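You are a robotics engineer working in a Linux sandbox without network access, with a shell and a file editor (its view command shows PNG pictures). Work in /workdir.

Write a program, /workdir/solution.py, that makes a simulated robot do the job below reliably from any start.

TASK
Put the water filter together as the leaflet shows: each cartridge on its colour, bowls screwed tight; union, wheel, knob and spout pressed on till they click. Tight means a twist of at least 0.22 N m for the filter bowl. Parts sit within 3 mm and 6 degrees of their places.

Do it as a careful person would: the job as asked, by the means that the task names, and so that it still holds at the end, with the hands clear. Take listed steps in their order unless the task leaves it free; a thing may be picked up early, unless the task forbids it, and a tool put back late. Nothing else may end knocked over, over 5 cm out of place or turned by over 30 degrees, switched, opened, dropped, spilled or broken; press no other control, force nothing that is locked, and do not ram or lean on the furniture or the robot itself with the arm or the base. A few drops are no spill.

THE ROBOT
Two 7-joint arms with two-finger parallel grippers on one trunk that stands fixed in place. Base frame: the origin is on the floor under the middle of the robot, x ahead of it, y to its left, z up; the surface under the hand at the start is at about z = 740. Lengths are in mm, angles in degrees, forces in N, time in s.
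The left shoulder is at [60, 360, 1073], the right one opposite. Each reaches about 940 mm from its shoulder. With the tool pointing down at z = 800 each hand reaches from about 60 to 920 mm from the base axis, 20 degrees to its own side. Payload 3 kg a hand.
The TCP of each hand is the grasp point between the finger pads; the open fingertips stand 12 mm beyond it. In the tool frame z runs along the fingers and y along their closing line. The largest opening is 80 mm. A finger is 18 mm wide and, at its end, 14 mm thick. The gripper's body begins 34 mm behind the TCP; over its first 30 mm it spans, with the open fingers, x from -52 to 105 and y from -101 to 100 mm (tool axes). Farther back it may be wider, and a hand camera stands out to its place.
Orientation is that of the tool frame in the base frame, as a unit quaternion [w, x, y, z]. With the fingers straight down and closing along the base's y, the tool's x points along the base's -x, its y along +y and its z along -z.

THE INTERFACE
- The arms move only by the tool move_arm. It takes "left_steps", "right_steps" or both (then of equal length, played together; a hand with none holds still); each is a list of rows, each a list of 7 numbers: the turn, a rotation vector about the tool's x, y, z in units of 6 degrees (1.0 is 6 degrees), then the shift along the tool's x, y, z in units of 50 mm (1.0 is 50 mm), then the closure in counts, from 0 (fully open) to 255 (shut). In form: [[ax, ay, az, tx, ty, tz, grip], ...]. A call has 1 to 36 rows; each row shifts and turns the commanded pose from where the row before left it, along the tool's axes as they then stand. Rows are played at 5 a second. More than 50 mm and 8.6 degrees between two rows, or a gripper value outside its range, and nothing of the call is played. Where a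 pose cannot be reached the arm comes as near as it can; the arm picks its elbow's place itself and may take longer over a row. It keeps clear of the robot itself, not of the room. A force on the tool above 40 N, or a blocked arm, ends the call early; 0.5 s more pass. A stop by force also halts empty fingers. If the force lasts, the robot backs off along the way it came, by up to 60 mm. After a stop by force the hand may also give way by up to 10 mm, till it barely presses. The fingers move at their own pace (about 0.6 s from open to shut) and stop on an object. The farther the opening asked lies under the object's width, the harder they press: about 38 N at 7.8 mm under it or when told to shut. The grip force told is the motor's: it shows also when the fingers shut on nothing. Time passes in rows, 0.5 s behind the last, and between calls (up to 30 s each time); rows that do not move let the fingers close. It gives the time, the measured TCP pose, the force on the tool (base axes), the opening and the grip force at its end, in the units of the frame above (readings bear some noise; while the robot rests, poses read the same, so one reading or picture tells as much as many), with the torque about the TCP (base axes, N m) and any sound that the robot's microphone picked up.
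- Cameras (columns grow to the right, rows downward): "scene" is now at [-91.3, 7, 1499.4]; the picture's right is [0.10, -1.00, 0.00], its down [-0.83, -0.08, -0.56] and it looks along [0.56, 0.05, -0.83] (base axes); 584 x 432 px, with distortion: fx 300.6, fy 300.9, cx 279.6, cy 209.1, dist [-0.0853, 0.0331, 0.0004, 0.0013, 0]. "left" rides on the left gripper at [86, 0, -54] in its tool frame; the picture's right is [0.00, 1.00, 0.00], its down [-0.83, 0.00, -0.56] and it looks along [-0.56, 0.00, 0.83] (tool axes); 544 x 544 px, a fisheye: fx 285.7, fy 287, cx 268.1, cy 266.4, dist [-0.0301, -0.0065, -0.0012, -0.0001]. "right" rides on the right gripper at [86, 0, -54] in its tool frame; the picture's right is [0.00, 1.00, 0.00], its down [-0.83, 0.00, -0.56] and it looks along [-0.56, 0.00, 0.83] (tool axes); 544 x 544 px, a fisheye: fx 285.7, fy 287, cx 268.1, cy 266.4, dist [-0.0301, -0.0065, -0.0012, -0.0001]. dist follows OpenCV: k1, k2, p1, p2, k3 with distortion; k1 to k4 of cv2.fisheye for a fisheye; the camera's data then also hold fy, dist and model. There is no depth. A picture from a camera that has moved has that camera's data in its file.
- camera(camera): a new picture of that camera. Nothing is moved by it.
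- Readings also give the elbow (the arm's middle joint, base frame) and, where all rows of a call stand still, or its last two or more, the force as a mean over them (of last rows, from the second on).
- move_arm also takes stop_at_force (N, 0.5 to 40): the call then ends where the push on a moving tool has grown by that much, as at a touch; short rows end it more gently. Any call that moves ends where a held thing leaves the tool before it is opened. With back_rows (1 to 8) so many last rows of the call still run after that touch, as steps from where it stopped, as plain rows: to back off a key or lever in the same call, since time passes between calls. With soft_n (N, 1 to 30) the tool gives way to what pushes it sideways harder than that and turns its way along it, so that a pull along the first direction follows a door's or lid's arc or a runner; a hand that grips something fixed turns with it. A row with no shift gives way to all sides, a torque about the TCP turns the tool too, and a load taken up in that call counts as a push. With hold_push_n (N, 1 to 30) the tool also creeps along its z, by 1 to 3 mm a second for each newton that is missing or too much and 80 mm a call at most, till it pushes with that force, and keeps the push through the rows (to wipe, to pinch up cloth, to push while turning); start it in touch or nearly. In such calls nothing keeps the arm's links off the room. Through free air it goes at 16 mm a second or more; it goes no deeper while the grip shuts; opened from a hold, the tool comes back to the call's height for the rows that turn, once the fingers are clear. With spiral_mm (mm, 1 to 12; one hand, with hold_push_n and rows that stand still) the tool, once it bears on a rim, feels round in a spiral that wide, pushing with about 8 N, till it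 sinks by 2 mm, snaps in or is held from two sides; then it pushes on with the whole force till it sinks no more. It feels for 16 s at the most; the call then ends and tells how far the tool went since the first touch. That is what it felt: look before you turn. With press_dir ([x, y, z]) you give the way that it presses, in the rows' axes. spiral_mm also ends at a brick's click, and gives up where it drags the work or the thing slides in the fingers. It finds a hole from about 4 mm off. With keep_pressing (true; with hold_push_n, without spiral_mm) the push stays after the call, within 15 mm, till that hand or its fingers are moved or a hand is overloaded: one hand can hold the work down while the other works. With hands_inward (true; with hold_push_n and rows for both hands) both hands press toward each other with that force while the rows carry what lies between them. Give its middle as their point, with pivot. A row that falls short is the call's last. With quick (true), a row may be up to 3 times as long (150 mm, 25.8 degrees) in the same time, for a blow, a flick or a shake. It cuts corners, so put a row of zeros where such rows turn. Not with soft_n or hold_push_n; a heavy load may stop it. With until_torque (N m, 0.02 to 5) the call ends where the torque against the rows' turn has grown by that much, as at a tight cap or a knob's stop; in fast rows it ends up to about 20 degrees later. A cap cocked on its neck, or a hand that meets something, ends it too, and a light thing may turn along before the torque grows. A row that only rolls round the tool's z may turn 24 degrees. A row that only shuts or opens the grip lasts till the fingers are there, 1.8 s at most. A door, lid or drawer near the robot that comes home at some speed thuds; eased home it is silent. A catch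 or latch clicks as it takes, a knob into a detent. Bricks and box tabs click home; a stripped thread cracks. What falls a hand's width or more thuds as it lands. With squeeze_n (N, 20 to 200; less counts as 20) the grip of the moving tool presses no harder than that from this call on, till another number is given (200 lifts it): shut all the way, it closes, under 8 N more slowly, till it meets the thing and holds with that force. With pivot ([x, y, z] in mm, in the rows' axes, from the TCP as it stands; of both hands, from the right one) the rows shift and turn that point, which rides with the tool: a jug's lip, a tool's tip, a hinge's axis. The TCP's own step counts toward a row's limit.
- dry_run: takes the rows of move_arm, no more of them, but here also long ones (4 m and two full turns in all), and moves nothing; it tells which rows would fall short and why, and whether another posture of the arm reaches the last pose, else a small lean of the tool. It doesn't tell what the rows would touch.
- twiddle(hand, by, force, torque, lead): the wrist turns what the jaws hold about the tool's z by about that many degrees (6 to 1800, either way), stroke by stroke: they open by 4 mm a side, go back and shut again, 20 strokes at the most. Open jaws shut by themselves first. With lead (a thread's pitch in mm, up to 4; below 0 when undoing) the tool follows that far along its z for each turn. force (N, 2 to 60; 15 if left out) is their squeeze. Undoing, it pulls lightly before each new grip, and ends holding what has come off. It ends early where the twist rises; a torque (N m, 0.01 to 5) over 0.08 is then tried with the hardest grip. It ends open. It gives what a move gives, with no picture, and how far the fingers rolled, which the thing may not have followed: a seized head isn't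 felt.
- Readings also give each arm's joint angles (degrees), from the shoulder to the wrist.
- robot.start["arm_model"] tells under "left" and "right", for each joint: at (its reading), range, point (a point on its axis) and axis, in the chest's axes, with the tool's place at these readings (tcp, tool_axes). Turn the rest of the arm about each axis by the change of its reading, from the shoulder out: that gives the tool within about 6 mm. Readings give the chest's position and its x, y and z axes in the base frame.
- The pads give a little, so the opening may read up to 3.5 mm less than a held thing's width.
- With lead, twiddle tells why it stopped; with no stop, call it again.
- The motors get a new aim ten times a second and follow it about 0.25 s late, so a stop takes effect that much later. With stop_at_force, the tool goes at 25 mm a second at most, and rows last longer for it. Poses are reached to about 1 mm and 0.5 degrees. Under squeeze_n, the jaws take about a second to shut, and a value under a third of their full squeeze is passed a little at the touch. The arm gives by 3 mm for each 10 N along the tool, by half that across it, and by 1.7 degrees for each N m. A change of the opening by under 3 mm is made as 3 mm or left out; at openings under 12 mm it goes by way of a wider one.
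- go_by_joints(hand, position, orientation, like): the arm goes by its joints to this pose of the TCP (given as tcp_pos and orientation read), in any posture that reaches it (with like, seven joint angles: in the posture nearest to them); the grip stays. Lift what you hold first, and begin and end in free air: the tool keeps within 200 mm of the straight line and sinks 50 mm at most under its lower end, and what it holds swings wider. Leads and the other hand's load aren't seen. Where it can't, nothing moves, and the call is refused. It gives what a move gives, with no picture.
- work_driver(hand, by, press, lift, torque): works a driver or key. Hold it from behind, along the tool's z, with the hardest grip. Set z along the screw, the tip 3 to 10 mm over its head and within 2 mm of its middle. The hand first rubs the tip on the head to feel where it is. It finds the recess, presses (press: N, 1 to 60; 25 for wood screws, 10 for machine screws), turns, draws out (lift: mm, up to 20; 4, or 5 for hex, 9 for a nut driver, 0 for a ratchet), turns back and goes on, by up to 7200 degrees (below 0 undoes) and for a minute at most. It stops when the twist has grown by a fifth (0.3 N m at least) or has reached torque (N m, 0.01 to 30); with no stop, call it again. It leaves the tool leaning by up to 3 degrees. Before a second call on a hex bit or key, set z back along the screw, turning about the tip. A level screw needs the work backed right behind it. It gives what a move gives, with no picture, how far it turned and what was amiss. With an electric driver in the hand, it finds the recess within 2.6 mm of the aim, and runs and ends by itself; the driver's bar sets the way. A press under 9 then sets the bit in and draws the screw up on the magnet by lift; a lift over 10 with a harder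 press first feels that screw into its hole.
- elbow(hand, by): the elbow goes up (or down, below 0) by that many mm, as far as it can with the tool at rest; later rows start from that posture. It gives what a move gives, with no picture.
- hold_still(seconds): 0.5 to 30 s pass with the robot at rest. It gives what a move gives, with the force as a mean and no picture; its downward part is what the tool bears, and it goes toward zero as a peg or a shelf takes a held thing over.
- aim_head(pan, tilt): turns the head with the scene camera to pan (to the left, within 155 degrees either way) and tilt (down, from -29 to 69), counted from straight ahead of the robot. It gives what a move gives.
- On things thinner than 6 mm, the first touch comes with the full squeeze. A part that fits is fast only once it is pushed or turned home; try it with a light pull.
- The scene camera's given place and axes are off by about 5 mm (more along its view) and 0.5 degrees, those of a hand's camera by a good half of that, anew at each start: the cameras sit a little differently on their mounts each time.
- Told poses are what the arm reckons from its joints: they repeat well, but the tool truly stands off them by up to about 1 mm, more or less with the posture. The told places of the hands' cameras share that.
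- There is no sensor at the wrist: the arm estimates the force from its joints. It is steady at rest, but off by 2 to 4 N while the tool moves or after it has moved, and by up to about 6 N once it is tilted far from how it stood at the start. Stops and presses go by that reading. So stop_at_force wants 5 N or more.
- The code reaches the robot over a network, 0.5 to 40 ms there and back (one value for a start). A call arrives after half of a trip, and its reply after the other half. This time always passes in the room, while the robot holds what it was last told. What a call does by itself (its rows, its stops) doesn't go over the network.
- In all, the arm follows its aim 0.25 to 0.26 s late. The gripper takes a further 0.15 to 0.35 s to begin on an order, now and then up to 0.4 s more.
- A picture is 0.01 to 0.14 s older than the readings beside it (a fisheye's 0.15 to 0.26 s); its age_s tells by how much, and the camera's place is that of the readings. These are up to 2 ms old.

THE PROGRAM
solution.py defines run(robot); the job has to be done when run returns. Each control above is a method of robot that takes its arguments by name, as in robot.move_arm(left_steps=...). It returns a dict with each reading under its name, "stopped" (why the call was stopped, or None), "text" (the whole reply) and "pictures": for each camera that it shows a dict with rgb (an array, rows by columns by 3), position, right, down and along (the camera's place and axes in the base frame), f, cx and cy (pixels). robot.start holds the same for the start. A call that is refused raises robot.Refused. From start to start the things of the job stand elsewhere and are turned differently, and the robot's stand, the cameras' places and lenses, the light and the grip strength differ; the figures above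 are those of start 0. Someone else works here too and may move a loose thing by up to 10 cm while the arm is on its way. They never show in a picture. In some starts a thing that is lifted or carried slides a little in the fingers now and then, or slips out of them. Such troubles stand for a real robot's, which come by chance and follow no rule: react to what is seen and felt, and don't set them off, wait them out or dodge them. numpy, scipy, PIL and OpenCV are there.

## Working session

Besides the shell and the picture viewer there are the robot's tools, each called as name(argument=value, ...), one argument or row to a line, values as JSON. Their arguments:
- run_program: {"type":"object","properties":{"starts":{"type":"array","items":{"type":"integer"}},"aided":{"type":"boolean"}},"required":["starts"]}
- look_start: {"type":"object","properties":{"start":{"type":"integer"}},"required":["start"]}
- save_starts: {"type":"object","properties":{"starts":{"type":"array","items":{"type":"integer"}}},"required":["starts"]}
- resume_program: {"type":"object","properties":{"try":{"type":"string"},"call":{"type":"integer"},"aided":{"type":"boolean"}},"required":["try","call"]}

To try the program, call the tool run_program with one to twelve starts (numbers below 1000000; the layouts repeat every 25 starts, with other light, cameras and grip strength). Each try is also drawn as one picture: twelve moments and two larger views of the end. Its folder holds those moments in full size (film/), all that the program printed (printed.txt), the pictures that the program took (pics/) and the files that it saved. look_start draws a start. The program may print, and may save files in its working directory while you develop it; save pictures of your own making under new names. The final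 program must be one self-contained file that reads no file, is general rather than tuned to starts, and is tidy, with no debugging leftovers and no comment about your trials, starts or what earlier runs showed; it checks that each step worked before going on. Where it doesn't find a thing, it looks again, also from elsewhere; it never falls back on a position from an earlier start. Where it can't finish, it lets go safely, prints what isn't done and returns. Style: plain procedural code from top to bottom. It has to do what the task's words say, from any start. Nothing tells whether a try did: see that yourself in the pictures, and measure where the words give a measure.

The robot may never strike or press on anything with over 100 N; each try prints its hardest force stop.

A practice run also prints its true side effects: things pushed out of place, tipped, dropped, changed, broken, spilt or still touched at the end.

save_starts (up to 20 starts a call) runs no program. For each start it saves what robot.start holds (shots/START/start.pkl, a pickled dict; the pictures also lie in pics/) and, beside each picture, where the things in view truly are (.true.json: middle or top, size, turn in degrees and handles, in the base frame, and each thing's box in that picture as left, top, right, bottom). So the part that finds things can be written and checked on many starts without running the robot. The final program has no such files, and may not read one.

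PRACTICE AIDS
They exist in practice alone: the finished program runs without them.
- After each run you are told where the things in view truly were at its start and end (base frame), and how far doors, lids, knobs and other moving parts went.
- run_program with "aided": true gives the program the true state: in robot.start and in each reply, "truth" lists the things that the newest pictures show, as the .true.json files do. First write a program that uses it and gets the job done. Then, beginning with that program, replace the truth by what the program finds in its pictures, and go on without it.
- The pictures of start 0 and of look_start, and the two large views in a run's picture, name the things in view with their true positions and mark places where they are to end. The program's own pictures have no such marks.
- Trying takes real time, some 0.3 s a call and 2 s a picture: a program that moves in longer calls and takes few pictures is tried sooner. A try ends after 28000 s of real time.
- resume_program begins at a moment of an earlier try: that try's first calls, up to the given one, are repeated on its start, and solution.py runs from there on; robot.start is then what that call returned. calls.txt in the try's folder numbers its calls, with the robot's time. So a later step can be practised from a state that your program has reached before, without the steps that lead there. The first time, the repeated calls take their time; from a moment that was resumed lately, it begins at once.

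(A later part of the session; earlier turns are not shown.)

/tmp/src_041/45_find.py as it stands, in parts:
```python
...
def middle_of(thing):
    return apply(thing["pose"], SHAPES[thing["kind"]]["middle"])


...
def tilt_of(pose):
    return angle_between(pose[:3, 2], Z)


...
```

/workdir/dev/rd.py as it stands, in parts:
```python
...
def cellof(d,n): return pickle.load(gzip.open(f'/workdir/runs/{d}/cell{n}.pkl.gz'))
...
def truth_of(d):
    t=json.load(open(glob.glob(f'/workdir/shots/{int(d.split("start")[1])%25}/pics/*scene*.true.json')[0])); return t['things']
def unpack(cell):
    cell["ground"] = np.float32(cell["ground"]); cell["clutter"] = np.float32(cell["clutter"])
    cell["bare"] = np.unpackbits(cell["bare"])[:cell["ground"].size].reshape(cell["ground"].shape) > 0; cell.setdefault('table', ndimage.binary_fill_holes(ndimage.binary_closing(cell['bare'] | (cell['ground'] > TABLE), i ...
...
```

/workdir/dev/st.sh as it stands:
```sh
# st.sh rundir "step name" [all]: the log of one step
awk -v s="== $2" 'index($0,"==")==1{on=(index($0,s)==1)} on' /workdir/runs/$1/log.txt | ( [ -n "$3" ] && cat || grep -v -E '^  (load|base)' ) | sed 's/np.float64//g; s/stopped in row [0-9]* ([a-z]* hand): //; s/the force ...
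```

```bash
cd /workdir; cat src/45_find.py
```

```text
# ---------------------------------------------------------------------------
# Finding things: by their paint first, then by their edges.
# ---------------------------------------------------------------------------

# From log colours: green to red, warm to cool, dark to bright. A tint is counted from the table's wood and has a spread.
TINT_AXES = np.float32([(1, -1.55, 0.55), (0, -1, 1), (1 / 3, 1 / 3, 1 / 3)])
TINTS = {
    "white": (0.0, 0.19, 0.2, 0.04, 0.06, 0.4),
    "red": (0.82, 0.03, -0.7, 0.25, 0.13, 0.7),
    "green": (-0.85, -0.23, -0.5, 0.25, 0.14, 0.7),
    "blue": (-0.18, 0.70, -0.7, 0.17, 0.18, 0.7),
    "orange": (0.07, -0.63, -0.7, 0.11, 0.18, 0.7),
    "cream": (-0.10, -0.09, -0.2, 0.04, 0.10, 0.55),
    "black": (-0.12, 0.10, -1.4, 0.15, 0.13, 0.3),
    "grey": (-0.015, 0.25, -0.35, 0.035, 0.05, 0.35),
    "metal": (-0.02, 0.17, -0.3, 0.07, 0.07, 0.55),
    "mat": (-0.235, 0.09, -0.25, 0.04, 0.06, 0.45),
    "wood": (0.0, -0.02, -0.1, 0.02, 0.08, 0.4),
}
WOOD_BY_WHITE = (-0.015, -0.23, 0.06)
TURNED = {"base": 3, "leaflet": 2, "union": 8, "spout": 4}
REST_TILTS = {"leaflet": (-60,), "disc": (0, 37, 180), "bowl": (90, 0), "strainer": (0, 90), "union": (0, 20, 45, 90, 180),
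              "spout": (0, 90), "wheel": (0, 20, 90), "knob": (0, 20, 90), "seal": (0, 15), **{paint: (0, 90) for paint in CARTRIDGES}}
REST_HEIGHTS = {"base": (TABLE,), "leaflet": (TABLE,), "seal": (TRAY_TOP + 8, TRAY_TOP, TABLE)}
ON_BASE = (TABLE + PLATE, TABLE + PLATE + 9, TABLE + PLATE + 18)
SHINY = ("spout", "strainer")
CONVINCING, DOUBTFUL = 0.4, 0.25
PITCH = 2.0
FLOOR_PLAN = grid(np.arange(0, 1200, PITCH), np.arange(-900, 1000, PITCH), [TABLE])[:, :, 0]


def cells_of(points):
    index = np.round((points[..., :2] - FLOOR_PLAN[0, 0, :2]) / PITCH).astype(int)
    return index[..., 0].clip(0, FLOOR_PLAN.shape[0] - 1), index[..., 1].clip(0, FLOOR_PLAN.shape[1] - 1)


def distance_to(area):
    return cv2.distanceTransform(np.uint8(~area), cv2.DIST_L2, cv2.DIST_MASK_PRECISE) * PITCH


def add_paints(view):
    """Adds, for each paint, how sure each pixel is to be of it and not of the table or a tray."""
    logs = np.log(cv2.GaussianBlur(view["rgb"].astype(np.float32), (0, 0), 0.8) + 4)
    tint = logs @ TINT_AXES.T
    palm = project(view, apply(view["gripper"][1], grid([20], np.arange(-30, 31, 5), [-42, -46, -50]).reshape(-1, 3)))
    table = project(view, FLOOR_PLAN[::3, ::3].reshape(-1, 3))
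    sample, wood = lookup(tint, table[lookup(view["clear"], table) > 0.99]), lookup(tint, palm).mean(0) + WOOD_BY_WHITE
    for spread in (0.03, 0.02, 0.02, 0.02):
        weight = np.exp(-0.5 * (((sample - wood) / [spread, 0.06, 0.4]) ** 2).sum(1))
        wood = (weight @ sample + 20 * wood) / (weight.sum() + 20)
    tint -= np.float32(wood)
    thin_dark = cv2.morphologyEx(tint[..., 2], cv2.MORPH_BLACKHAT, np.ones((9, 9), np.uint8))
    tint[..., 2] = np.maximum(tint[..., 2] - np.maximum(thin_dark - 0.15, 0), -1.4)
    like = {name: np.exp(-0.5 * (((tint - np.float32(t[:3])) / np.float32(t[3:])) ** 2).sum(2)) for name, t in TINTS.items()}
    ground = {"wood": 2 * like["wood"], "mat": 2 * like["mat"]}
    sure = {name: value / (value + sum(v for key, v in ground.items() if key != name) + 0.05) for name, value in like.items()}
    smooth = cv2.GaussianBlur(logs[..., 1], (0, 0), 1.5)
    steps = 4.5 * sum(slope ** 2 for slope in np.gradient(smooth))
    sparkle = cv2.GaussianBlur((cv2.GaussianBlur(logs[..., 1] ** 2, (0, 0), 1.5) - smooth ** 2 - steps).clip(0), (0, 0), 1)
    sure["metal"] = np.maximum(sure["metal"], sparkle / (sparkle + 0.005))
    view["paints"] = {PAINT[name]: np.uint8(255 * value) for name, value in sure.items()}


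def bodies(things):
    return [(SHAPES[thing["kind"]], thing["pose"]) for thing in things]


def among(thing, things):
    return any(thing is other for other in things)


def middle_of(thing):
    return apply(thing["pose"], SHAPES[thing["kind"]]["middle"])


def skin_of(thing):
    return apply(thing["pose"], SHAPES[thing["kind"]]["skin"][:, :3])


def hull_in(view, points):
    return cv2.convexHull(project(view, points).round().astype(np.int32))


def uncovered(view, things, table):
    """The part of a picture that lies over the table and shows neither the gripper nor one of these things."""
    mask = cv2.fillConvexPoly(np.zeros_like(view["clear"]), hull_in(view, table + 12 * unit(table.mean(0) - table)), 1) * view["clear"]
    for thing in things:
        hull = hull_in(view, skin_of(thing))
        cv2.polylines(cv2.fillConvexPoly(mask, hull, 0), [hull], True, 0, 3)
    return mask


def paint_volume(views, masks, paints, points):
    """For each paint, how much of it the pictures show in line with each point of a grid."""
    rows = points.reshape(-1, *points.shape[-2:])
    size, sparse = rows.shape[1::-1], cv2.resize(rows, (rows.shape[1] // 4, len(rows)))
    totals, weights = dict.fromkeys(paints, 0), 255 * 0.3 / 400 ** 2
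    for view, mask in zip(views, masks):
        pixels = cv2.resize(np.float32(project(view, sparse)), size)
        nearness = cv2.resize(np.float32(np.linalg.norm(sparse - view["pose"][:3, 3], axis=2) ** -2), size)
        weight = nearness * cv2.remap(mask, pixels, None, cv2.INTER_NEAREST)
        weights += weight
        for paint in paints:
            totals[paint] += weight * cv2.remap(view["paints"][paint], pixels, None, cv2.INTER_LINEAR)
    return {paint: ((total / weights / 255) ** 2).reshape(points.shape[:-1]) for paint, total in totals.items()}


def floors_of(kind):
    return REST_HEIGHTS.get(kind, (TABLE, TRAY_TOP))


def rest_poses(kind, floors, step):
    """The ways in which a thing may rest on floors of these heights, each with its middle over the origin."""
    shape, poses = SHAPES[kind], []
    for tilt in REST_TILTS.get(kind, (0,)):
        level = tilt % 180 == 0
        count = 1 if level and kind not in TURNED else int(np.clip(3 * shape["radius"] / step, 12, 72))
        yaws = range(-45, 46, 3) if kind == "leaflet" else np.arange(count) * 360 / count
        spins = [0] if level else {"union": range(0, 360, 45), "spout": (0, 180)}.get(kind, [0])
        for yaw, spin in itertools.product(yaws, spins):
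            rotation = turn(Z * yaw) @ turn(Y * tilt) @ turn(Z * spin)
            lowest = (shape["skin"][:, :3] @ rotation[2]).min()
            poses += [pose_of([*-(rotation @ shape["middle"])[:2], floor - lowest], rotation) for floor in floors]
    return poses


def template(shape, gap):
    """Points on a shape that should show their paint, and points a gap beside it that should not."""
    skin, inside = RANDOM.permutation(shape["skin"][shape["skin"][:, 6] != PAINT["glass"]]), []
    paints, counts = np.unique(skin[:, 6], return_counts=True)
    for paint, share in zip(paints, counts ** 0.5 / (counts ** 0.5).sum()):
        own = skin[skin[:, 6] == paint][:int(80 * share) + 1]
        inside += [[*(point[:3] - point[3:6]), paint, share / len(own)] for point in own]
    beside = skin[skin[:, 6] == paints[counts.argmax()]]
    beside[:, :3] += gap * beside[:, 3:6]
    return np.array(inside), beside[cKDTree(skin[:, :3]).query(beside[:, :3])[0] > 0.85 * gap]


def paint_scores(kind, floors, views, masks, centre, reach, step):
    """A grid of places, how well the paint agrees with a thing at each, and its rest poses at their best places, best first."""
    shape, poses = SHAPES[kind], rest_poses(kind, floors, step)
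    gap, bias = 6 + shape["radius"] / 12, 1.0 if kind in SHINY else 0.7
    inside, beside = template(shape, gap)
    rim = int((1.1 * shape["radius"] + 6) / step) + 3
    top = max(apply(pose, beside[:, :3])[:, 2].max() for pose in poses)
    xs, ys = (middle + step * np.arange(-(half // step) - rim, half // step + rim + 1) for middle, half in zip(centre, reach))
    volume = paint_volume(views, masks, set(inside[:, 3]), np.moveaxis(grid(xs, ys, np.arange(TABLE, top + step, step)), 2, 0))
    places = grid(xs[rim:-rim], ys[rim:-rim])
    best, ranked = np.zeros(places.shape[:2], np.float32), []
    for pose in poses:
        score, footprint = np.zeros_like(best), cKDTree(apply(pose, shape["skin"][:, :3])[:, :2])
        level = beside[footprint.query(apply(pose, beside[:, :3])[:, :2], distance_upper_bound=gap)[0] > 0.45 * gap][:50]
        marks = np.vstack([inside, np.column_stack([level[:, :3], level[:, 6], np.full(len(level), -bias / len(level))])])
        cells = np.round((apply(pose, marks[:, :3]) - TABLE * Z) / step + [rim, rim, 0]).astype(int).clip(0)
        for (i, j, k), (paint, weight) in zip(cells, marks[:, 3:]):
            score += np.float32(weight) * volume[paint][k, i:i + score.shape[0], j:j + score.shape[1]]
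        best = np.maximum(best, score)
        ranked.append((score.max(), shifted(pose, [*places.reshape(-1, 2)[score.argmax()], 0])))
    return places, best, [pose for _, pose in sorted(ranked, key=lambda entry: -entry[0])]


def shown_share(view, points, others):
    """The share of some points that a picture shows, and that other things don't hide."""
    eye, shown = view["pose"][:3, 3], lookup(view["clear"], project(view, points)) > 0.5
    if shown.any():
        shown &= cast_all(others, eye, unit(points - eye))[0] > np.linalg.norm(points - eye, axis=1) - 1
    return shown.mean()


def skin_sample(thing):
    skin = skin_of(thing)
    return skin[::len(skin) // 40 + 1]


def best_views(views, thing, count, others=()):
    """Near views that show a thing well, from different sides."""
    points, toward = skin_sample(thing), np.array([view["pose"][:3, 3] for view in views]) - middle_of(thing)
    worth = np.array([shown_share(view, points, ()) for view in views]) ** 2 / np.linalg.norm(toward, axis=1)
    for rank, k in enumerate(np.argsort(-worth)):
        worth[k] *= 0.1 + shown_share(views[k], points, others) if rank < 2 * count else 0.1
    chosen = []
    while len(chosen) < count and worth.max() > 0:
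        chosen.append(worth.argmax())
        worth *= np.minimum(1, 0.5 + angle_between(toward, toward[chosen[-1]]) / 60)
        worth[chosen] = 0
    return [views[k] for k in chosen]


def paint_match(shape, pose, views, others):
    """The share of a shape's visible skin that shows its paint."""
    skin = RANDOM.permutation(shape["skin"][shape["skin"][:, 6] != PAINT["glass"]])[:300]
    points, normals, found = apply(pose, skin[:, :3]), skin[:, 3:6] @ pose[:3, :3].T, []
    for view in views:
        eye = view["pose"][:3, 3]
        rays, pixels = unit(points - eye), project(view, points)
        shown = ((rays * normals).sum(1) < -0.35) & (lookup(view["within"], pixels) > 0.99)
        shown &= cast_all([(shape, pose), view["gripper"], *others], eye, rays)[0] > np.linalg.norm(points - eye, axis=1) - 2
        found += [lookup(view["paints"][paint], pixels[shown & (skin[:, 6] == paint)]) for paint in set(skin[shown, 6])]
    return np.concatenate(found).mean() if found else 0.0


def tilt_of(pose):
    return angle_between(pose[:3, 2], Z)


def askew(pose):
    return abs((tilt_of(pose) + 45) % 90 - 45)


def reversed_pose(thing):
    """The pose of a thing turned end for end."""
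    return thing["pose"] @ pose_of(2 * Z * SHAPES[thing["kind"]]["middle"], DOWN)


def point_along(thing, direction):
    if thing["kind"] in REVERSIBLE and thing["pose"][:3, 2] @ direction < 0:
        thing["pose"] = reversed_pose(thing)


def bore_evidence(thing, views):
    """Above 0 where the pictures show a dark bore in a cap's foot or none in its top, below 0 where it is the other way round."""
    rings, evidence = np.array([turn(Z * angle) @ [radius, 0, 0] for radius in (1.5, 8) for angle in range(0, 360, 30)]), 0
    for view, (pose, sign) in itertools.product(views, ((thing["pose"], 1), (reversed_pose(thing), -1))):
        if angle_between(pose[:3, 3] - view["pose"][:3, 3], pose[:3, 2]) < 72:
            middle, face = np.log(lookup(view["image"], project(view, apply(pose, rings))).sum(1) + 12).reshape(2, -1)
            note("  bore", sign, round(float(face.min() - middle.mean()), 2))  #DEBUG
            evidence += sign * (np.clip(face.min() - middle.mean(), 0, 0.4) - 0.1)
    return evidence


def doubts(kind, pose, scale=1.0):
    """The ways in which a resting thing may be off a guessed pose."""
    radius, spin = SHAPES[kind]["radius"], TURNED.get(kind, 0)
    if kind in ("base", "leaflet"):
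        return scale * freedoms((radius / 40, radius / 40, 0.5), (0, 0, spin))
    tilt = min(7, 150 / radius) / (3 if abs(pose[2, 2]) > 0.99 else 1)
    return scale * np.vstack([freedoms((2, 2, 1)), freedoms(tilt=(tilt, tilt, spin), axes=pose[:3, :3]).reshape(-1, 6)])


def settle(thing, views, things, scale=1.0):
    """The thing drawn onto the edges in the pictures, with a rating from 0 to 1 of how well they show it."""
    kind, shape = thing["kind"], SHAPES[thing["kind"]]
    others = [(SHAPES[other["kind"]], thing["pose"] @ other["seat"] if kind == "base" and "seat" in other else other["pose"])
              for other in things if other is not thing]
    views = best_views(views, thing, 4, others)
    if not views:
        return {**thing, "rating": 0.0}
    pose, matched = fit_pose(shape, thing["pose"], views, doubts(kind, thing["pose"], scale), others)
    if kind == "strainer" and askew(pose) < 8:
        square = turn_onto(pose[:3, 2], Z * np.sign(pose[2, 2]) if abs(pose[2, 2]) > 0.5 else pose[:3, 2] * [1, 1, 0])
        pose = nudged(pose, np.r_[0, 0, 0, turn_vector(square)], apply(pose, shape["middle"]))
        pose, matched = refine_pose(shape, pose, views, freedoms((1, 1, 1), (0, 0, 2)), others)
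    painted = paint_match(shape, pose, views, others)
    return {**thing, "pose": pose, "rating": matched * painted ** 0.5, "matched": matched, "painted": painted}


def most_credible(guesses, floors):
    """The best rated guess at a thing, with less for a pose that is an odd one to rest in."""
    merits = []
    for thing in guesses:
        hovering = np.abs(skin_of(thing)[:, 2].min() - floors).min()
        odd = 0.06 * np.clip(hovering - 1.5, 0, 6) + 0.01 * np.clip(askew(thing["pose"]) - 2, 0, 8) + 0.15 * (tilt_of(thing["pose"]) > 150)
        merits.append(thing["rating"] * (1 - odd))
    return guesses[np.argmax(merits)]


def identify(kind, floors, views, masks, things, place, step):
    """The best rated pose of a thing that lies at about this place."""
    radius, guesses, tilts = SHAPES[kind]["radius"], [], []
    for pose in paint_scores(kind, floors, views, masks, place, (4 * step, 4 * step), step)[2]:
        ends = apply(pose, np.diag([radius * (kind in TURNED), 0, radius]))
        if all(np.abs(ends - other).max() > 6 for _, other in guesses) and tilts.count(round(tilt_of(pose))) < 2 + (kind in TURNED):
            guesses.append((pose, ends))
            tilts.append(round(tilt_of(pose)))
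    best = most_credible([settle({"kind": kind, "pose": pose}, views, things) for pose, _ in guesses], floors)
    for scale in (2.5, 2.5, 1) if best["rating"] > 0.15 else ():
        best = most_credible([best, settle(best, views, things, scale)], floors)
    return best


def search(kind, floors, views, things, table, likely, count=1, hints=()):
    """The most credible things of a kind apart from those known, given a plan of likely places and some to try first."""
    radius, area = SHAPES[kind]["radius"], FLOOR_PLAN[likely > 0][:, :2]
    covering = [thing for thing in things if kind != "base" and (thing["kind"] != "base" or floors != ON_BASE)]
    masks, step = [uncovered(view, covering, table) for view in views], max(5, radius // 22)
    places, scores, _ = paint_scores(kind, floors, views, masks, (area.max(0) + area.min(0)) / 2, np.ptp(area, axis=0) / 2, step)
    solid = [thing for thing in covering if thing["kind"] not in ("holder", "pedestal")]
    likely = likely * np.where(height_map(solid) > 0, 0.5, 1)
    best = scores * likely[cells_of(places)] ** 2
    peaks = np.argwhere((best == ndimage.maximum_filter(best, 5)) & (best > max(0.3 * best.max(), 0.01)))
    found = []
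    for rank, place in enumerate([*hints, *places[tuple(peaks.T)][np.argsort(-best[tuple(peaks.T)])[:20]]]):
        thing = identify(kind, floors, views, masks, things, place, step / 2)
        shown = [shown_share(view, skin_sample(thing), bodies(solid)) for view in best_views(views, thing, 4, bodies(solid))]
        thing["credit"] = thing["rating"] * likely[cells_of(middle_of(thing))] * min(1, 0.2 + sum(shown) / 4)
        thing["credit"] *= all(np.linalg.norm(middle_of(thing) - middle_of(other)) > 12 for other in things if other["kind"] == kind)
        rivals = [other for other in found if np.linalg.norm(middle_of(thing) - middle_of(other)) < 0.7 * radius]
        if all(thing["credit"] > other["credit"] for other in rivals):
            found = [other for other in found if not among(other, rivals)] + [thing]
        if rank > count + len(hints) and sum(other["credit"] > CONVINCING for other in found) >= count:
            break
    found.sort(key=lambda thing: -thing["credit"])
    note(kind, [check(DEBUG["cell"], t) + f" c{t['credit']:.2f}" for t in found[:count + 1]])  #DEBUG
    return [thing for thing in found[:count] if thing["credit"] > 0.8 * DOUBTFUL]


def ground_paints(views, things, table):
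    """How much wood and how much tray the pictures show all over the floor plan."""
    masks = [uncovered(view, things, table) for view in views]
    return [paint_volume(views, masks, [PAINT[paint]], FLOOR_PLAN + (height - TABLE) * Z)[PAINT[paint]]
            for paint, height in (("wood", TABLE), ("mat", TRAY_TOP))]


def find_trays(mat):
    """The poses of the trays, from a plan of their paint."""
    painted = ndimage.binary_opening(mat > 0.3, iterations=2)
    patches = ndimage.label(distance_to(painted) < 40)[0] * painted
    sizes, trays = np.bincount(patches.ravel()), []
    for patch in np.flatnonzero(sizes * PITCH ** 2 > 0.4 * TRAY[0] * TRAY[1])[1:]:
        middle, (length, breadth), angle = cv2.minAreaRect(FLOOR_PLAN[patches == patch][:, :2].astype(np.float32))
        trays.append(pose_of([*middle, TRAY_TOP], turn(Z * (angle + 90 * (length < breadth)))))
    return trays


def find_fixtures(views, things, trays):
    """The pedestals and holders, which one of the trays bears."""
    fits = []
    for tray, yaw in itertools.product(trays, (0, 180)):
        guess = tray @ pose_of(rotation=turn(Z * yaw))
        fits.append(fit_pose(SHAPES["fixtures"], guess, best_views(views, {"kind": "fixtures", "pose": guess}, 5),
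                             freedoms((2, 2, 0), (0, 0, 0.6)), bodies(things)))
    rack = max(fits, key=lambda fit: fit[1])[0] if fits else None
    return [{"kind": kind, "pose": rack @ pose_of([x, y, 0])} for kind, x, y in FIXTURES if fits]


def find_table(views):
    """Points along the table's edge."""
    points = grid(np.arange(50, 1300, 8), np.arange(-1200, 1200, 8), [TABLE])[:, :, 0]
    volume = paint_volume(views, [view["clear"] for view in views], [PAINT["wood"], PAINT["mat"]], points)
    top = sum(volume.values())
    patches, _ = ndimage.label(ndimage.binary_opening(ndimage.uniform_filter(top, 3) > 0.15, iterations=4))
    inner = (patches > 0) & (np.bincount(patches.ravel())[patches] > 1000) & ndimage.binary_opening(top > 0.3, iterations=2)
    corners = cv2.convexHull(points[inner][:, :2].astype(np.float32))[:, 0]
    edge = np.linspace(corners, np.roll(corners, 1, 0), 30).reshape(-1, 2)
    return np.column_stack([edge, np.full(len(edge), TABLE)])
```

```bash
cd /workdir; grep -n "^==" runs/041_start58/log.txt | head -12; sh dev/st.sh 041_start58 "seal 1" | head -50;  sh dev/st.sh 041_start58 "disc 2" | head -30; cd dev; python - <<'E'
from rd import *
d='041_start58'
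cell=unpack(cellof(d,8))
for t in cell['things']:
    if t['kind']=='disc': print(middle_of(t).round(), tilt_of(t['pose']), 'seat' in t, t.get('rating'))
for s in ('S1','S2','S3','S4','S5','S6','S7','S8','S9'):
    try: c=cellof(d,s)
    except: break
    print(s,c['calls'],[(middle_of(t).round().tolist(),round(tilt_of(t['pose']))) for t in c['things'] if t['kind']=='disc' and 'seat' not in t])
print([(t['name'],t['centre'],t['tilt']) for t in truth_of(d) if 'disc' in t['name']])
E
```

```text
1:== seal 1 call None
53:== seal 2 call 183
123:== seal 3 call 316
154:== cream cartridge call 399
179:== black cartridge call 438
195:== orange cartridge call 460
211:== disc 1 call 483
229:== disc 2 call 506
247:== disc 3 call 529
346:== bowl 1 call 949
384:== bowl 2 call 1006
422:== bowl 3 call 1063
== seal 1 call None
base ['r0.48 d1.3 t0/0 y-0 c0.48']
leaflet ['r0.71 [730, 83, 871] t60 c0.61']
bowl ['r0.51 d1.1 t90/90 c0.51', 'r0.49 d1.2 t90/90 c0.49', 'r0.45 d1.8 t90/90 c0.45', 'r0.12 d67.9 t91/90 c0.12']
orange ['r0.59 d0.8 t0/0 c0.59']
union ['r0.67 d1.4 t1/0 y0 c0.67']
cream ['r0.56 d0.9 t91/90 c0.56']
black ['r0.62 d1.2 t0/0 c0.62']
seal ['r0.51 d1.2 t1/0 c0.51', 'r0.51 d0.8 t1/0 c0.51', 'r0.48 d1.0 t0/0 c0.48', 'r0.06 d52.8 t19/0 c0.06']
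wheel ['r0.47 d1.0 t5/0 c0.47']
knob ['r0.54 [519, -379, 750] t4 c0.54']
disc ['r0.39 d0.8 t1/0 c0.39', 'r0.33 d1.5 t4/0 c0.33', 'r0.30 d0.8 t1/0 c0.30']
spout ['r0.36 [345, -294, 814] t1 c0.36', 'r0.23 [356, 691, 755] t90 c0.15']
strainer ['r0.56 d1.0 t90/90 c0.56', 'r0.32 d131.2 t90/90 c0.14']
surveyed call 80 143.3 240
inspect left seal r0.57 d1.1 t1/0
seal 1 left cost 2.5 lean 0.0 seat t 187.5 267
 pregrasp r0.55 d1.1 t1/0 moved [-0. -0. -0.] paint 0.8 0.8
 down [ 0.2 -0.3 0.2] None
 shut 3.9 29.9 of 3.9
SPOIL dropped at [426.2 110.4 829.1]
leaflet ['r0.77 [729, 84, 874] t60 c0.68']
bowl ['r0.54 d1.7 t90/90 c0.54', 'r0.50 d1.1 t90/90 c0.50', 'r0.45 d1.7 t90/90 c0.45', 'r0.10 d63.4 t90/90 c0.10']
orange ['r0.61 d0.9 t0/0 c0.61']
union ['r0.69 d1.6 t2/0 y1 c0.69']
cream ['r0.58 d0.8 t89/90 c0.58']
black ['r0.57 d1.7 t1/0 c0.57']
seal ['r0.57 d1.1 t1/0 c0.57', 'r0.53 d1.0 t1/0 c0.53', 'r0.08 d51.6 t21/0 c0.08', 'r0.06 d51.4 t20/0 c0.06']
seal ['r0.51 d1.5 t21/21 c0.46', 'r0.12 d53.6 t22/21 c0.11']
wheel ['r0.47 d0.9 t4/0 c0.47']
knob ['r0.57 [520, -379, 750] t6 c0.57']
disc ['r0.39 d1.0 t1/0 c0.39', 'r0.36 d1.1 t1/0 c0.36', 'r0.33 d0.6 t1/0 c0.33', 'r0.24 d268.0 t179/0 c0.23']
spout ['r0.38 [345, -294, 813] t1 c0.38', 'r0.28 [374, 749, 750] t88 c0.22']
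strainer ['r0.56 d0.7 t90/90 c0.56', 'r0.38 d402.4 t101/90 c0.38']
surveyed call 151 293.7 440
inspect left seal r0.66 d0.7 t1/0
seal 1 left cost 2.5 lean 0.0 seat t 335.2 464
 pregrasp r0.58 d0.8 t1/0 moved [-0.1 -0.1 0. ] paint 0.8 0.8
 down [0.7 0.3 0.1] None
 shut 4.1 30.3 of 3.9
 watch [105 -24 340] 12.5 1.0 0.4
 side [0.4 0.3 0.4] 0.6
 insert [ 0. -0.2 16.6] [0.2, 0.1, 5.0] 0
 work [ 0.5 0.2 11.4] [-3.8, 2.9, 18.4]
 work [ 0.7 0.2 -0.6] [-1.3, 4.1, 26.5]
 seen [-0.1 -0.8 -0.1] r0.57 d1.4 t2/0 1.8
== disc 2 call 506
inspect left disc r0.39 d0.6 t1/0
disc 2 left cost 3.2 lean 10.0 seat t 1106.3 1411
 pregrasp r0.37 d0.5 t1/0 moved [-0. 0.1 0. ] paint 0.8 0.8
 down [-0.3 -0.8 -0.4] None
 shut 40.4 29.9 of 41.8
 watch [135 -24 340] 8.4 1.0 0.1
 host [0.6 0.4 0. ] 0.5
 side [ 0.7 0.3 -0.4] 0.5
 host [0.5 0.1 0. ] 0.6
 insert [-0.2 -0.2 -0.1] [0.3, -2.4, 3.2] 0
 seen [ 0.1 0.5 -0.1] r0.46 d0.5 t0/0 0.1
[420. 736. 750.] 179.52836248090912 False 0.3142129428824647
[321.  36. 860.] 0.00011459347208369784 True None
[382. 105. 860.] 0.00011459347208369784 True None
S1 80 [([291.0, 337.0, 759.0], 1), ([388.0, 470.0, 759.0], 4), ([550.0, 391.0, 759.0], 1)]
S2 151 [([293.0, 337.0, 759.0], 1), ([392.0, 469.0, 760.0], 1), ([550.0, 391.0, 759.0], 1)]
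S3 263 [([398.0, 464.0, 761.0], 3), ([556.0, 390.0, 760.0], 1), ([417.0, 736.0, 756.0], 45)]
S4 371 [([398.0, 464.0, 760.0], 1), ([556.0, 389.0, 760.0], 1), ([420.0, 736.0, 750.0], 180)]
S5 589 [([288.0, 735.0, 750.0], 178)]
S6 649 [([349.0, 864.0, 759.0], 3)]
S7 711 [([417.0, 829.0, 750.0], 1)]
S8 774 [([290.0, 833.0, 752.0], 42)]
S9 838 [([399.0, 867.0, 752.0], 22)]
[('centring disc', [389.0, 470.0, 759.0], 0), ('centring disc', [292.0, 337.0, 759.0], 0), ('centring disc', [550.0, 391.0, 760.0], 0)]
```

```bash
cd /workdir; sh dev/st.sh 041_start58 "seal 2" | grep -v -E "^(leaflet|union|wheel|knob|spout|strainer|bowl |orange|cream|black)" | head -50; sed -n 183,215p runs/041_start58/calls.txt | tr '\n' ';'; ls runs/041_start58/s0[0-9]* | sed -n '6,14p;40,56p' | xargs -n1 basename | tr '\n' ' '; cd dev; python - <<'E'
from rd import *
c=cellof('041_start58','S10'); print([(middle_of(t).round().tolist(),round(tilt_of(t['pose']))) for t in c['things'] if t['kind']=='disc' and 'seat' not in t])
E
```

```text
== seal 2 call 183
inspect left seal r0.56 d1.0 t1/0
seal 2 left cost 3.8 lean 0.0 seat t 395.1 533
 pregrasp r0.55 d0.9 t1/0 moved [ 0.1 0. -0. ] paint 0.8 0.9
 down [ 0.9 -0.5 0.1] None
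 shut 3.9 29.5 of 3.9
 watch [ 75 -24 290] 9.8 1.0 0.3
 side [ 0.3 0.8 -0.3] 0.7
 insert [ 0.2 -0.3 23.3] [0.4, -1.9, 4.2] 0
 side [ 0.6 1. -0.6] 0.7
 insert [-0.1 -0.7 22.9] [1.0, -1.6, 3.3] 0
 ! move_arm None it sank and bears again, or is held from two sides; the commanded pose is now the measured one
 spiral [ 0.5 -3.8 16.4] it sank and bears again, or is held from two sides; the commanded pose is now the measured one
seal ['r0.16 d642.4 t9/0 c0.13', 'r0.53 d7.1 t16/0 c0.13', 'r0.12 d624.4 t18/0 c0.11']
seal ['r0.65 d0.9 t1/0 c0.59', 'r0.40 d4.0 t19/26 c0.36']
disc ['r0.34 d1.9 t3/0 c0.34', 'r0.29 d0.8 t1/0 c0.29', 'r0.24 d272.3 t45/0 c0.23', 'r0.21 d253.6 t34/0 c0.19']
surveyed call 263 526.8 760
inspect right seal r0.41 d1.6 t0/0
seal 2 right cost 5.0 lean 0.0 seat t 566.8 784
 pregrasp r0.41 d1.5 t0/0 moved [-0. -0. 0.] paint 0.8 0.8
 down [ 0. -0.6 -1.4] None
 shut 4.0 29.7 of 3.9
 watch [195 -24 290] 6.7 1.0 0.1
 side [-0.1 -0.9 0.2] 0.6
 insert [-0.8 1.4 21.8] [1.8, 3.2, 2.6] 0
 side [-0.1 -0.9 0.5] 0.6
 insert [ 1.1 0.7 18.1] [1.4, 1.8, 0.7] 0
 work [ 2.4 1.8 21.4] [4.2, -0.6, 19.9]
 work [ 3.2 1.5 19.7] [9.0, 1.6, 26.3]
 work [ 2.9 1.3 19.3] [13.2, 2.6, 28.9]
 ! short right [ -1.6 -7.7 -16. ] [ 1.8 -0.7 0.1] [386.6 107.8 846.5] [37.6, 26.3, 17.3, 123.2, -13.1, 33.4, -44.3] right joints a
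 seen [0.1 0.7 0.6] r0.38 d9.6 t0/20 0.4
 work [2.2 1.4 3.5] [1.1, 0.6, 18.2]
 work [2.1 1.5 1. ] [5.5, -0.6, 27.7]
 ! move_arm None the force on the tool passed its limit at 48 N (the readings are from after the stop); the commanded pose is now 
 work [2.1 1.7 2.4] [0.3, -1.2, 5.1]
 seen [-3.7 -1. 0.7] r0.37 d8.3 t1/17 1.0
 work [1.5 1.3 0.2] [2.3, -1.6, 21.1]
 seen [-0.3 0.1 -0.4] r0.64 d1.9 t2/0 1.6
183 384.9 s camera;184 386.7 s elbow;185 390.2 s move_arm;186 390.2 s camera;187 395.1 s move_arm;188 395.1 s camera;189 401.1 s move_arm;190 401.1 s camera;191 404.2 s move_arm;192 405.6 s move_arm;193 406.9 s move_arm;194 410.0 s move_arm;195 410.0 s camera;196 414.7 s move_arm;197 417.4 s move_arm;198 417.4 s camera;199 417.7 s camera;200 419.8 s move_arm;201 420.5 s move_arm;202 422.2 s move_arm;203 422.2 s camera;204 422.4 s camera;205 424.5 s move_arm;206 432.6 s move_arm;207 433.7 s elbow;208 439.8 s move_arm;209 445.1 s move_arm;210 445.1 s camera;211 448.4 s move_arm;212 448.4 s camera;213 452.0 s move_arm;214 452.0 s camera;215 455.3 s move_arm;s005_fit_seal.jpg s006_inspect_seal.jpg s007_pregrasp_seal.jpg s008_hover_seal.jpg s009_hover_seal.jpg s010_inspect_seal.jpg s011_pregrasp_seal.jpg s012_hover_seal.jpg s013_hover_seal.jpg s039_inspect_disc.jpg s040_pregrasp_disc.jpg s041_hover_disc.jpg s042_fit_disc.jpg s043_inspect_disc.jpg s044_inspect_disc.jpg s045_inspect_disc.jpg s046_inspect_disc.jpg s047_inspect_disc.jpg s048_inspect_disc.jpg s049_inspect_disc.jpg s050_pregrasp_disc.jpg s051_inspect_disc.jpg s052_pregrasp_disc.jpg s053_meet_disc.jpg s054_hover_disc.jpg s055_fit_disc.jpg [([261.0, 325.0, 759.0], 89)]
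```

```bash
cd /workdir; python dev/mos.py /tmp/m.png runs/041_start58/s00[89]_*.jpg runs/041_start58/s01[2-5]_*.jpg runs/041_start58/s04[3-5]_*.jpg runs/041_start58/s048_*.jpg runs/041_start58/s049_*.jpg runs/041_start58/s050_*.jpg; cat dev/mos.py
```

```text
import sys, numpy as np
from PIL import Image
ims=[np.array(Image.open(f).convert('RGB')) for f in sys.argv[2:]]
W=max(1100,max(i.shape[1] for i in ims)); rows=[]; cur=[]; w=0
for i in ims:
    if w+i.shape[1]>W: rows.append(cur); cur=[]; w=0
    cur.append(i); w+=i.shape[1]
rows.append(cur)
out=[]
for r in rows:
    h=max(i.shape[0] for i in r); a=np.zeros((h,W,3),np.uint8); x=0
    for i in r: a[:i.shape[0],x:x+i.shape[1]]=i; x+=i.shape[1]
    out.append(a)
Image.fromarray(np.vstack(out)).save(sys.argv[1])
```

View /tmp/m.png

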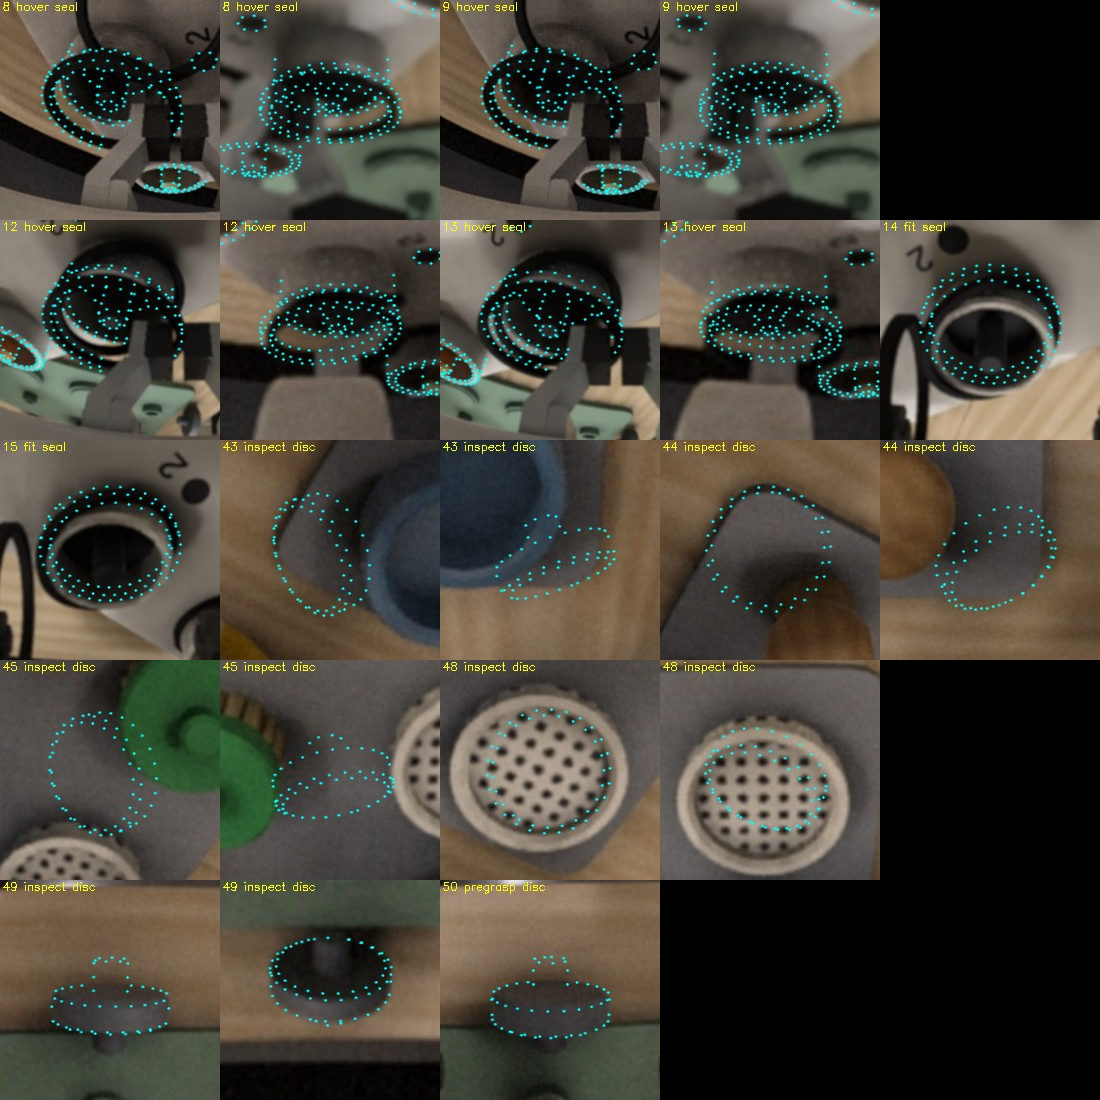

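```bash
cd /workdir; sh dev/st.sh 041_start59 "bowl 2" all | head -60 | cut -c1-150; grep -n twiddle runs/041_start59/calls.txt | tr '\n' ';'; grep -c twiddle runs/0{36,39,41}_*/log.txt | tr '\n' ' '; grep -h "! twiddle" runs/0*/log.txt | sort | uniq -c
```

```text
== bowl 2 call 346
inspect right bowl r0.51 d1.3 t90/90
bowl 2 right cost 21.0 lean 60.0 [688. 28. 740.] t 859.1 966
 pregrasp r0.49 d1.3 t90/90 moved [ 0. -0.1 0. ] paint 0.9 0.9
 down [0.5 0.5 0.2] None
 shut 32.9 43.5 of 34.4
 load [1. 1.7 0.1] [ 1.2 -0.8 -0. ] 0.7
 load [1. 1.7 0.1] [ 1.2 -0.9 -0. ] 0.7
 load is r0.00 d1.4 t0/1 w 32.9
 put down [-0.1 -0.3 1. ] 32.9
inspect left bowl r0.49 d1.4 t0/0
bowl 2 left cost 0.0 lean 0.0 seat t 908.7 1007
 pregrasp r0.48 d1.5 t0/0 moved [-0.3 0. -0. ] paint 0.8 0.8
 down [-0. 0. 0.6] None
 shut 32.7 42.8 of 34.4
 base [ 0.6 -0.9 -0.5] -0.0 [0.62, 0.63, 0.63]
 watch [135 -24 340] 10.1 1.0 0.3
 base [0.4 0.3 0.1] -0.1 [0.69, 0.7, 0.69]
 side [0.3 0.3 0. ] 0.7
 load [-1.8 0.2 -3.7] [-0.1 0.6 0. ] 0.4
 load [-0.8 0.4 -6.9] [-0.1 0.2 0. ] 0.5
 load is r0.00 d1.0 t0/0 w 32.4
 insert [-0.2 1.2 5.8] [0.2, 1.2, -0.7] 0
 ! twiddle None the grip shut on nothing
 twiddle 5.7 411.0 3 [-0.15, 0.11, 0.12]
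 ! twiddle None the jaws are shut, and hold nothing
 twiddle 5.7 0.0 0 [-0.13, 0.11, 0.16]
 ! twiddle None the jaws are shut, and hold nothing
 twiddle 5.7 0.0 0 [-0.14, 0.12, 0.14]
 ! twiddle None the jaws are shut, and hold nothing
 twiddle 5.7 0.0 0 [-0.16, 0.12, 0.13]
 ! twiddle None the jaws are shut, and hold nothing
 twiddle 5.7 0.0 0 [-0.15, 0.12, 0.13]
 base [-0.5 0.2 0.1] 0.2 [0.69, 0.69, 0.68]
 seen [-1. 0.2 -0.1] r0.50 d2.9 t0/0 0.1
inspect left bowl r0.46 d1.7 t0/0
 nudge inf None
leaflet ['r0.83 [877, 172, 873] t60 c0.59']
bowl ['r0.57 d1.0 t90/90 c0.57', 'r0.11 d92.9 t90/90 c0.11', 'r0.10 d78.8 t91/90 c0.10']
bowl ['r0.43 d2.5 t2/0 c0.13', 'r0.12 d72.9 t87/0 c0.11']
union ['r0.66 d1.5 t19/20 y0 c0.66']
wheel ['r0.57 d1.7 t13/19 c0.57']
knob ['r0.61 [500, -98, 759] t1 c0.61']
spout ['r0.38 [495, -244, 814] t1 c0.38', 'r0.22 [509, 741, 749] t87 c0.15']
strainer ['r0.62 d0.9 t90/90 c0.62', 'r0.32 d395.0 t90/90 c0.13']
surveyed call 455 1114.8 1318
inspect right bowl r0.53 d1.1 t90/90
bowl 2 right cost 11.0 lean 50.0 [688. 28. 740.] t 1153.2 1344
 pregrasp r0.54 d1.1 t90/90 moved [-0.1 0. -0.1] paint 0.9 0.9
 down [-0.3 -0.2 0. ] None
 shut 56.4 43.2 of 57.0
 load [ 1.2 -1. 0.4] [-0.2 -0.1 -0. ] 0.6
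 load [ 1.2 -1. 0.4] [-0.2 -0.1 -0. ] 0.6
 load is r0.00 d0.7 t0/0 w 56.4
 put down [1.2 0.2 0.5] 56.4
inspect left bowl r0.48 d1.6 t0/0
bowl 2 left cost 0.0 lean 0.0 seat t 1201.0 1384
 pregrasp r0.48 d1.7 t0/0 moved [-0.3 0. -0.2] paint 0.7 0.8
 down [ 0. -0.3 0.4] None
 shut 32.7 42.7 of 34.4
340:340 823.9 s twiddle;341:341 836.7 s twiddle;383:383 981.7 s twiddle;384:384 983.7 s twiddle;385:385 985.7 s twiddle;386:386 987.7 s twiddle;387:387 989.7 s twiddle;runs/036_start42/log.txt:12 runs/036_start43/log.txt:12 runs/036_start44/log.txt:12 runs/036_start45/log.txt:12 runs/036_start46/log.txt:0 runs/039_start50/log.txt:12 runs/039_start52/log.txt:12 runs/039_start53/log.txt:0 runs/039_start54/log.txt:12 runs/039_start55/log.txt:12 runs/041_start56/log.txt:12 runs/041_start57/log.txt:12 runs/041_start58/log.txt:12 runs/041_start59/log.txt:14 runs/041_start60/log.txt:8       1    ! twiddle None the grip shut on nothing
      4    ! twiddle None the jaws are shut, and hold nothing
    104    ! twiddle None the twist at the wrist rose to the torque asked for
```

```bash
cd /workdir/dev; python - <<'E'
from lib import *
out,arms,rd=pickle.load(open('../runs/043_start56/dry.pkl','rb'))
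for hand,goal,path,text,ang,strain in out:
    if 'every' not in text and text.count(',')>1: print(len(path),text[:150])
E
grep -h "! short" ../runs/0{35,36,39,41}_*/log.txt | cut -c1-75 | awk '{print}' | grep -v "041_start56" | sed 's/  */ /g' | sort | uniq | awk 'NR%4==0' | head -30
```

```text
24 right hand would fall short: row 24 (row 24: the arm would meet the robot's body; short by 22.0 mm and 0.0 degrees; no clear posture reaches the last 
26 left hand would fall short: row 22, 23, 24, 25 (row 22: joint 4 at its end (1 is at the shoulder); short by 10.0 mm and 3.0 degrees; another posture o
29 right hand would fall short: row 21, 22, 23, 24, 25, 26, 27, 28, 29 (row 21: the arm would meet the robot's body; short by 6.0 mm and 4.0 degrees; ano
30 right hand would fall short: row 29, 30 (row 29: the arm would meet the other arm; short by 31.0 mm and 2.0 degrees; no clear posture reaches the last
29 left hand would fall short: row 29 (row 29: the arm would meet the robot's body; short by 5.0 mm and 0.0 degrees; no clear posture reaches the last po
34 right hand would fall short: row 32, 33, 34 (row 32: the arm would meet the other arm; short by 22.0 mm and 4.0 degrees; no clear posture reaches the 
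26 right hand would fall short: row 26 (row 26: the arm would meet the other arm; short by 49.0 mm and 0.0 degrees; no clear posture reaches the last pos
23 right hand would fall short: row 15, 16, 17, 18, 19, 20, 21, 22, 23 (row 15: the arm would meet the robot's body; short by 7.0 mm and 3.0 degrees; ano
36 right hand would fall short: row 36 (row 36: the arm would meet the robot's body; short by 19.0 mm and 0.0 degrees; no clear posture reaches the last 
36 left hand would fall short: row 36 (row 36: the arm would meet the other arm; short by 55.0 mm and 0.0 degrees; no clear posture reaches the last pose
36 left hand would fall short: row 35, 36 (row 35: the arm would meet the other arm; short by 80.0 mm and 6.0 degrees; no clear posture reaches the last 
30 left hand would fall short: row 27, 28, 29, 30 (row 27: joint 4 at its end (1 is at the shoulder); short by 16.0 mm and 7.0 degrees; another posture o
36 right hand would fall short: row 35, 36 (row 35: the arm would meet the other arm; short by 39.0 mm and 3.0 degrees; no clear posture reaches the last
36 right hand would fall short: row 35, 36 (row 35: the arm would meet the other arm; short by 57.0 mm and 3.0 degrees; no clear posture reaches the last
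36 left hand would fall short: row 35, 36 (row 35: the arm would meet the other arm; short by 51.0 mm and 11.0 degrees; no clear posture reaches the last
36 right hand would fall short: row 34, 35, 36 (row 34: the arm would meet the other arm; short by 10.0 mm and 0.0 degrees; another posture of the arm re
33 right hand would fall short: row 31, 32, 33 (row 31: the arm would meet the other arm; short by 31.0 mm and 5.0 degrees; no clear posture reaches the 
34 left hand would fall short: row 33, 34 (row 33: the arm would meet the other arm; short by 22.0 mm and 4.0 degrees; no clear posture reaches the last 
24 left hand would fall short: row 12, 13, 14, 15, 16, 17, 18, 19, 20, 21, 22, 23, 24 (row 12: joint 4 at its end (1 is at the shoulder); short by 15.0 m
36 right hand would fall short: row 18, 19, 20, 21, 22, 23, 24, 25, 26, 27, 28, 29, 30, 31, 32, 33, 34, 35, 36 (row 18: the arm would meet the robot's bo
 ! short left [ -3. -0.9 -12.5] [ 0.1 -0.5 -0. ] [590.4 107. 827.2] [1
 ! short left [ 11.5 -34.1 29.9] [-12. -12. -46.4] [ 317.5 -425.3 898
 ! short left [ 29.2 -49.5 83.5] [-12.7 -12.2 -49.2] [ 296.5 -422.9 841
 ! short left [ 48. -22. 34.8] [ 0. -0.5 0.3] [ 342.6 -408.1 850. ]
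 ! short left [ 68.5 -114. -0.5] [-5.2 9.9 65.2] [380.6 109.4 954. ]
 ! short left [-0.2 0.7 96.8] [ 1.3 0.6 -0.2] [791. 33.1 917.7] [25.1
 ! short left [-14.5 0. -26.3] [0. 0. 0.] [ 361.5 -377. 940.3] [41.5
 ! short left [-303.4 655.8 -48.6] [-0.9 13.7 -7.4] [ 669. 237.4 1085
 ! short left [-38. 3.6 -21. ] [ -5.7 43.1 -67. ] [ 384.9 -375.6 947
 ! short left [-75.3 18.3 60.5] [-0.2 0.4 4.9] [ 343.3 -407.5 862.6]
 ! short left [109.9 -61.7 46.9] [-0.1 -1.4 0.6] [ 296.5 -422.9 841.6]
```

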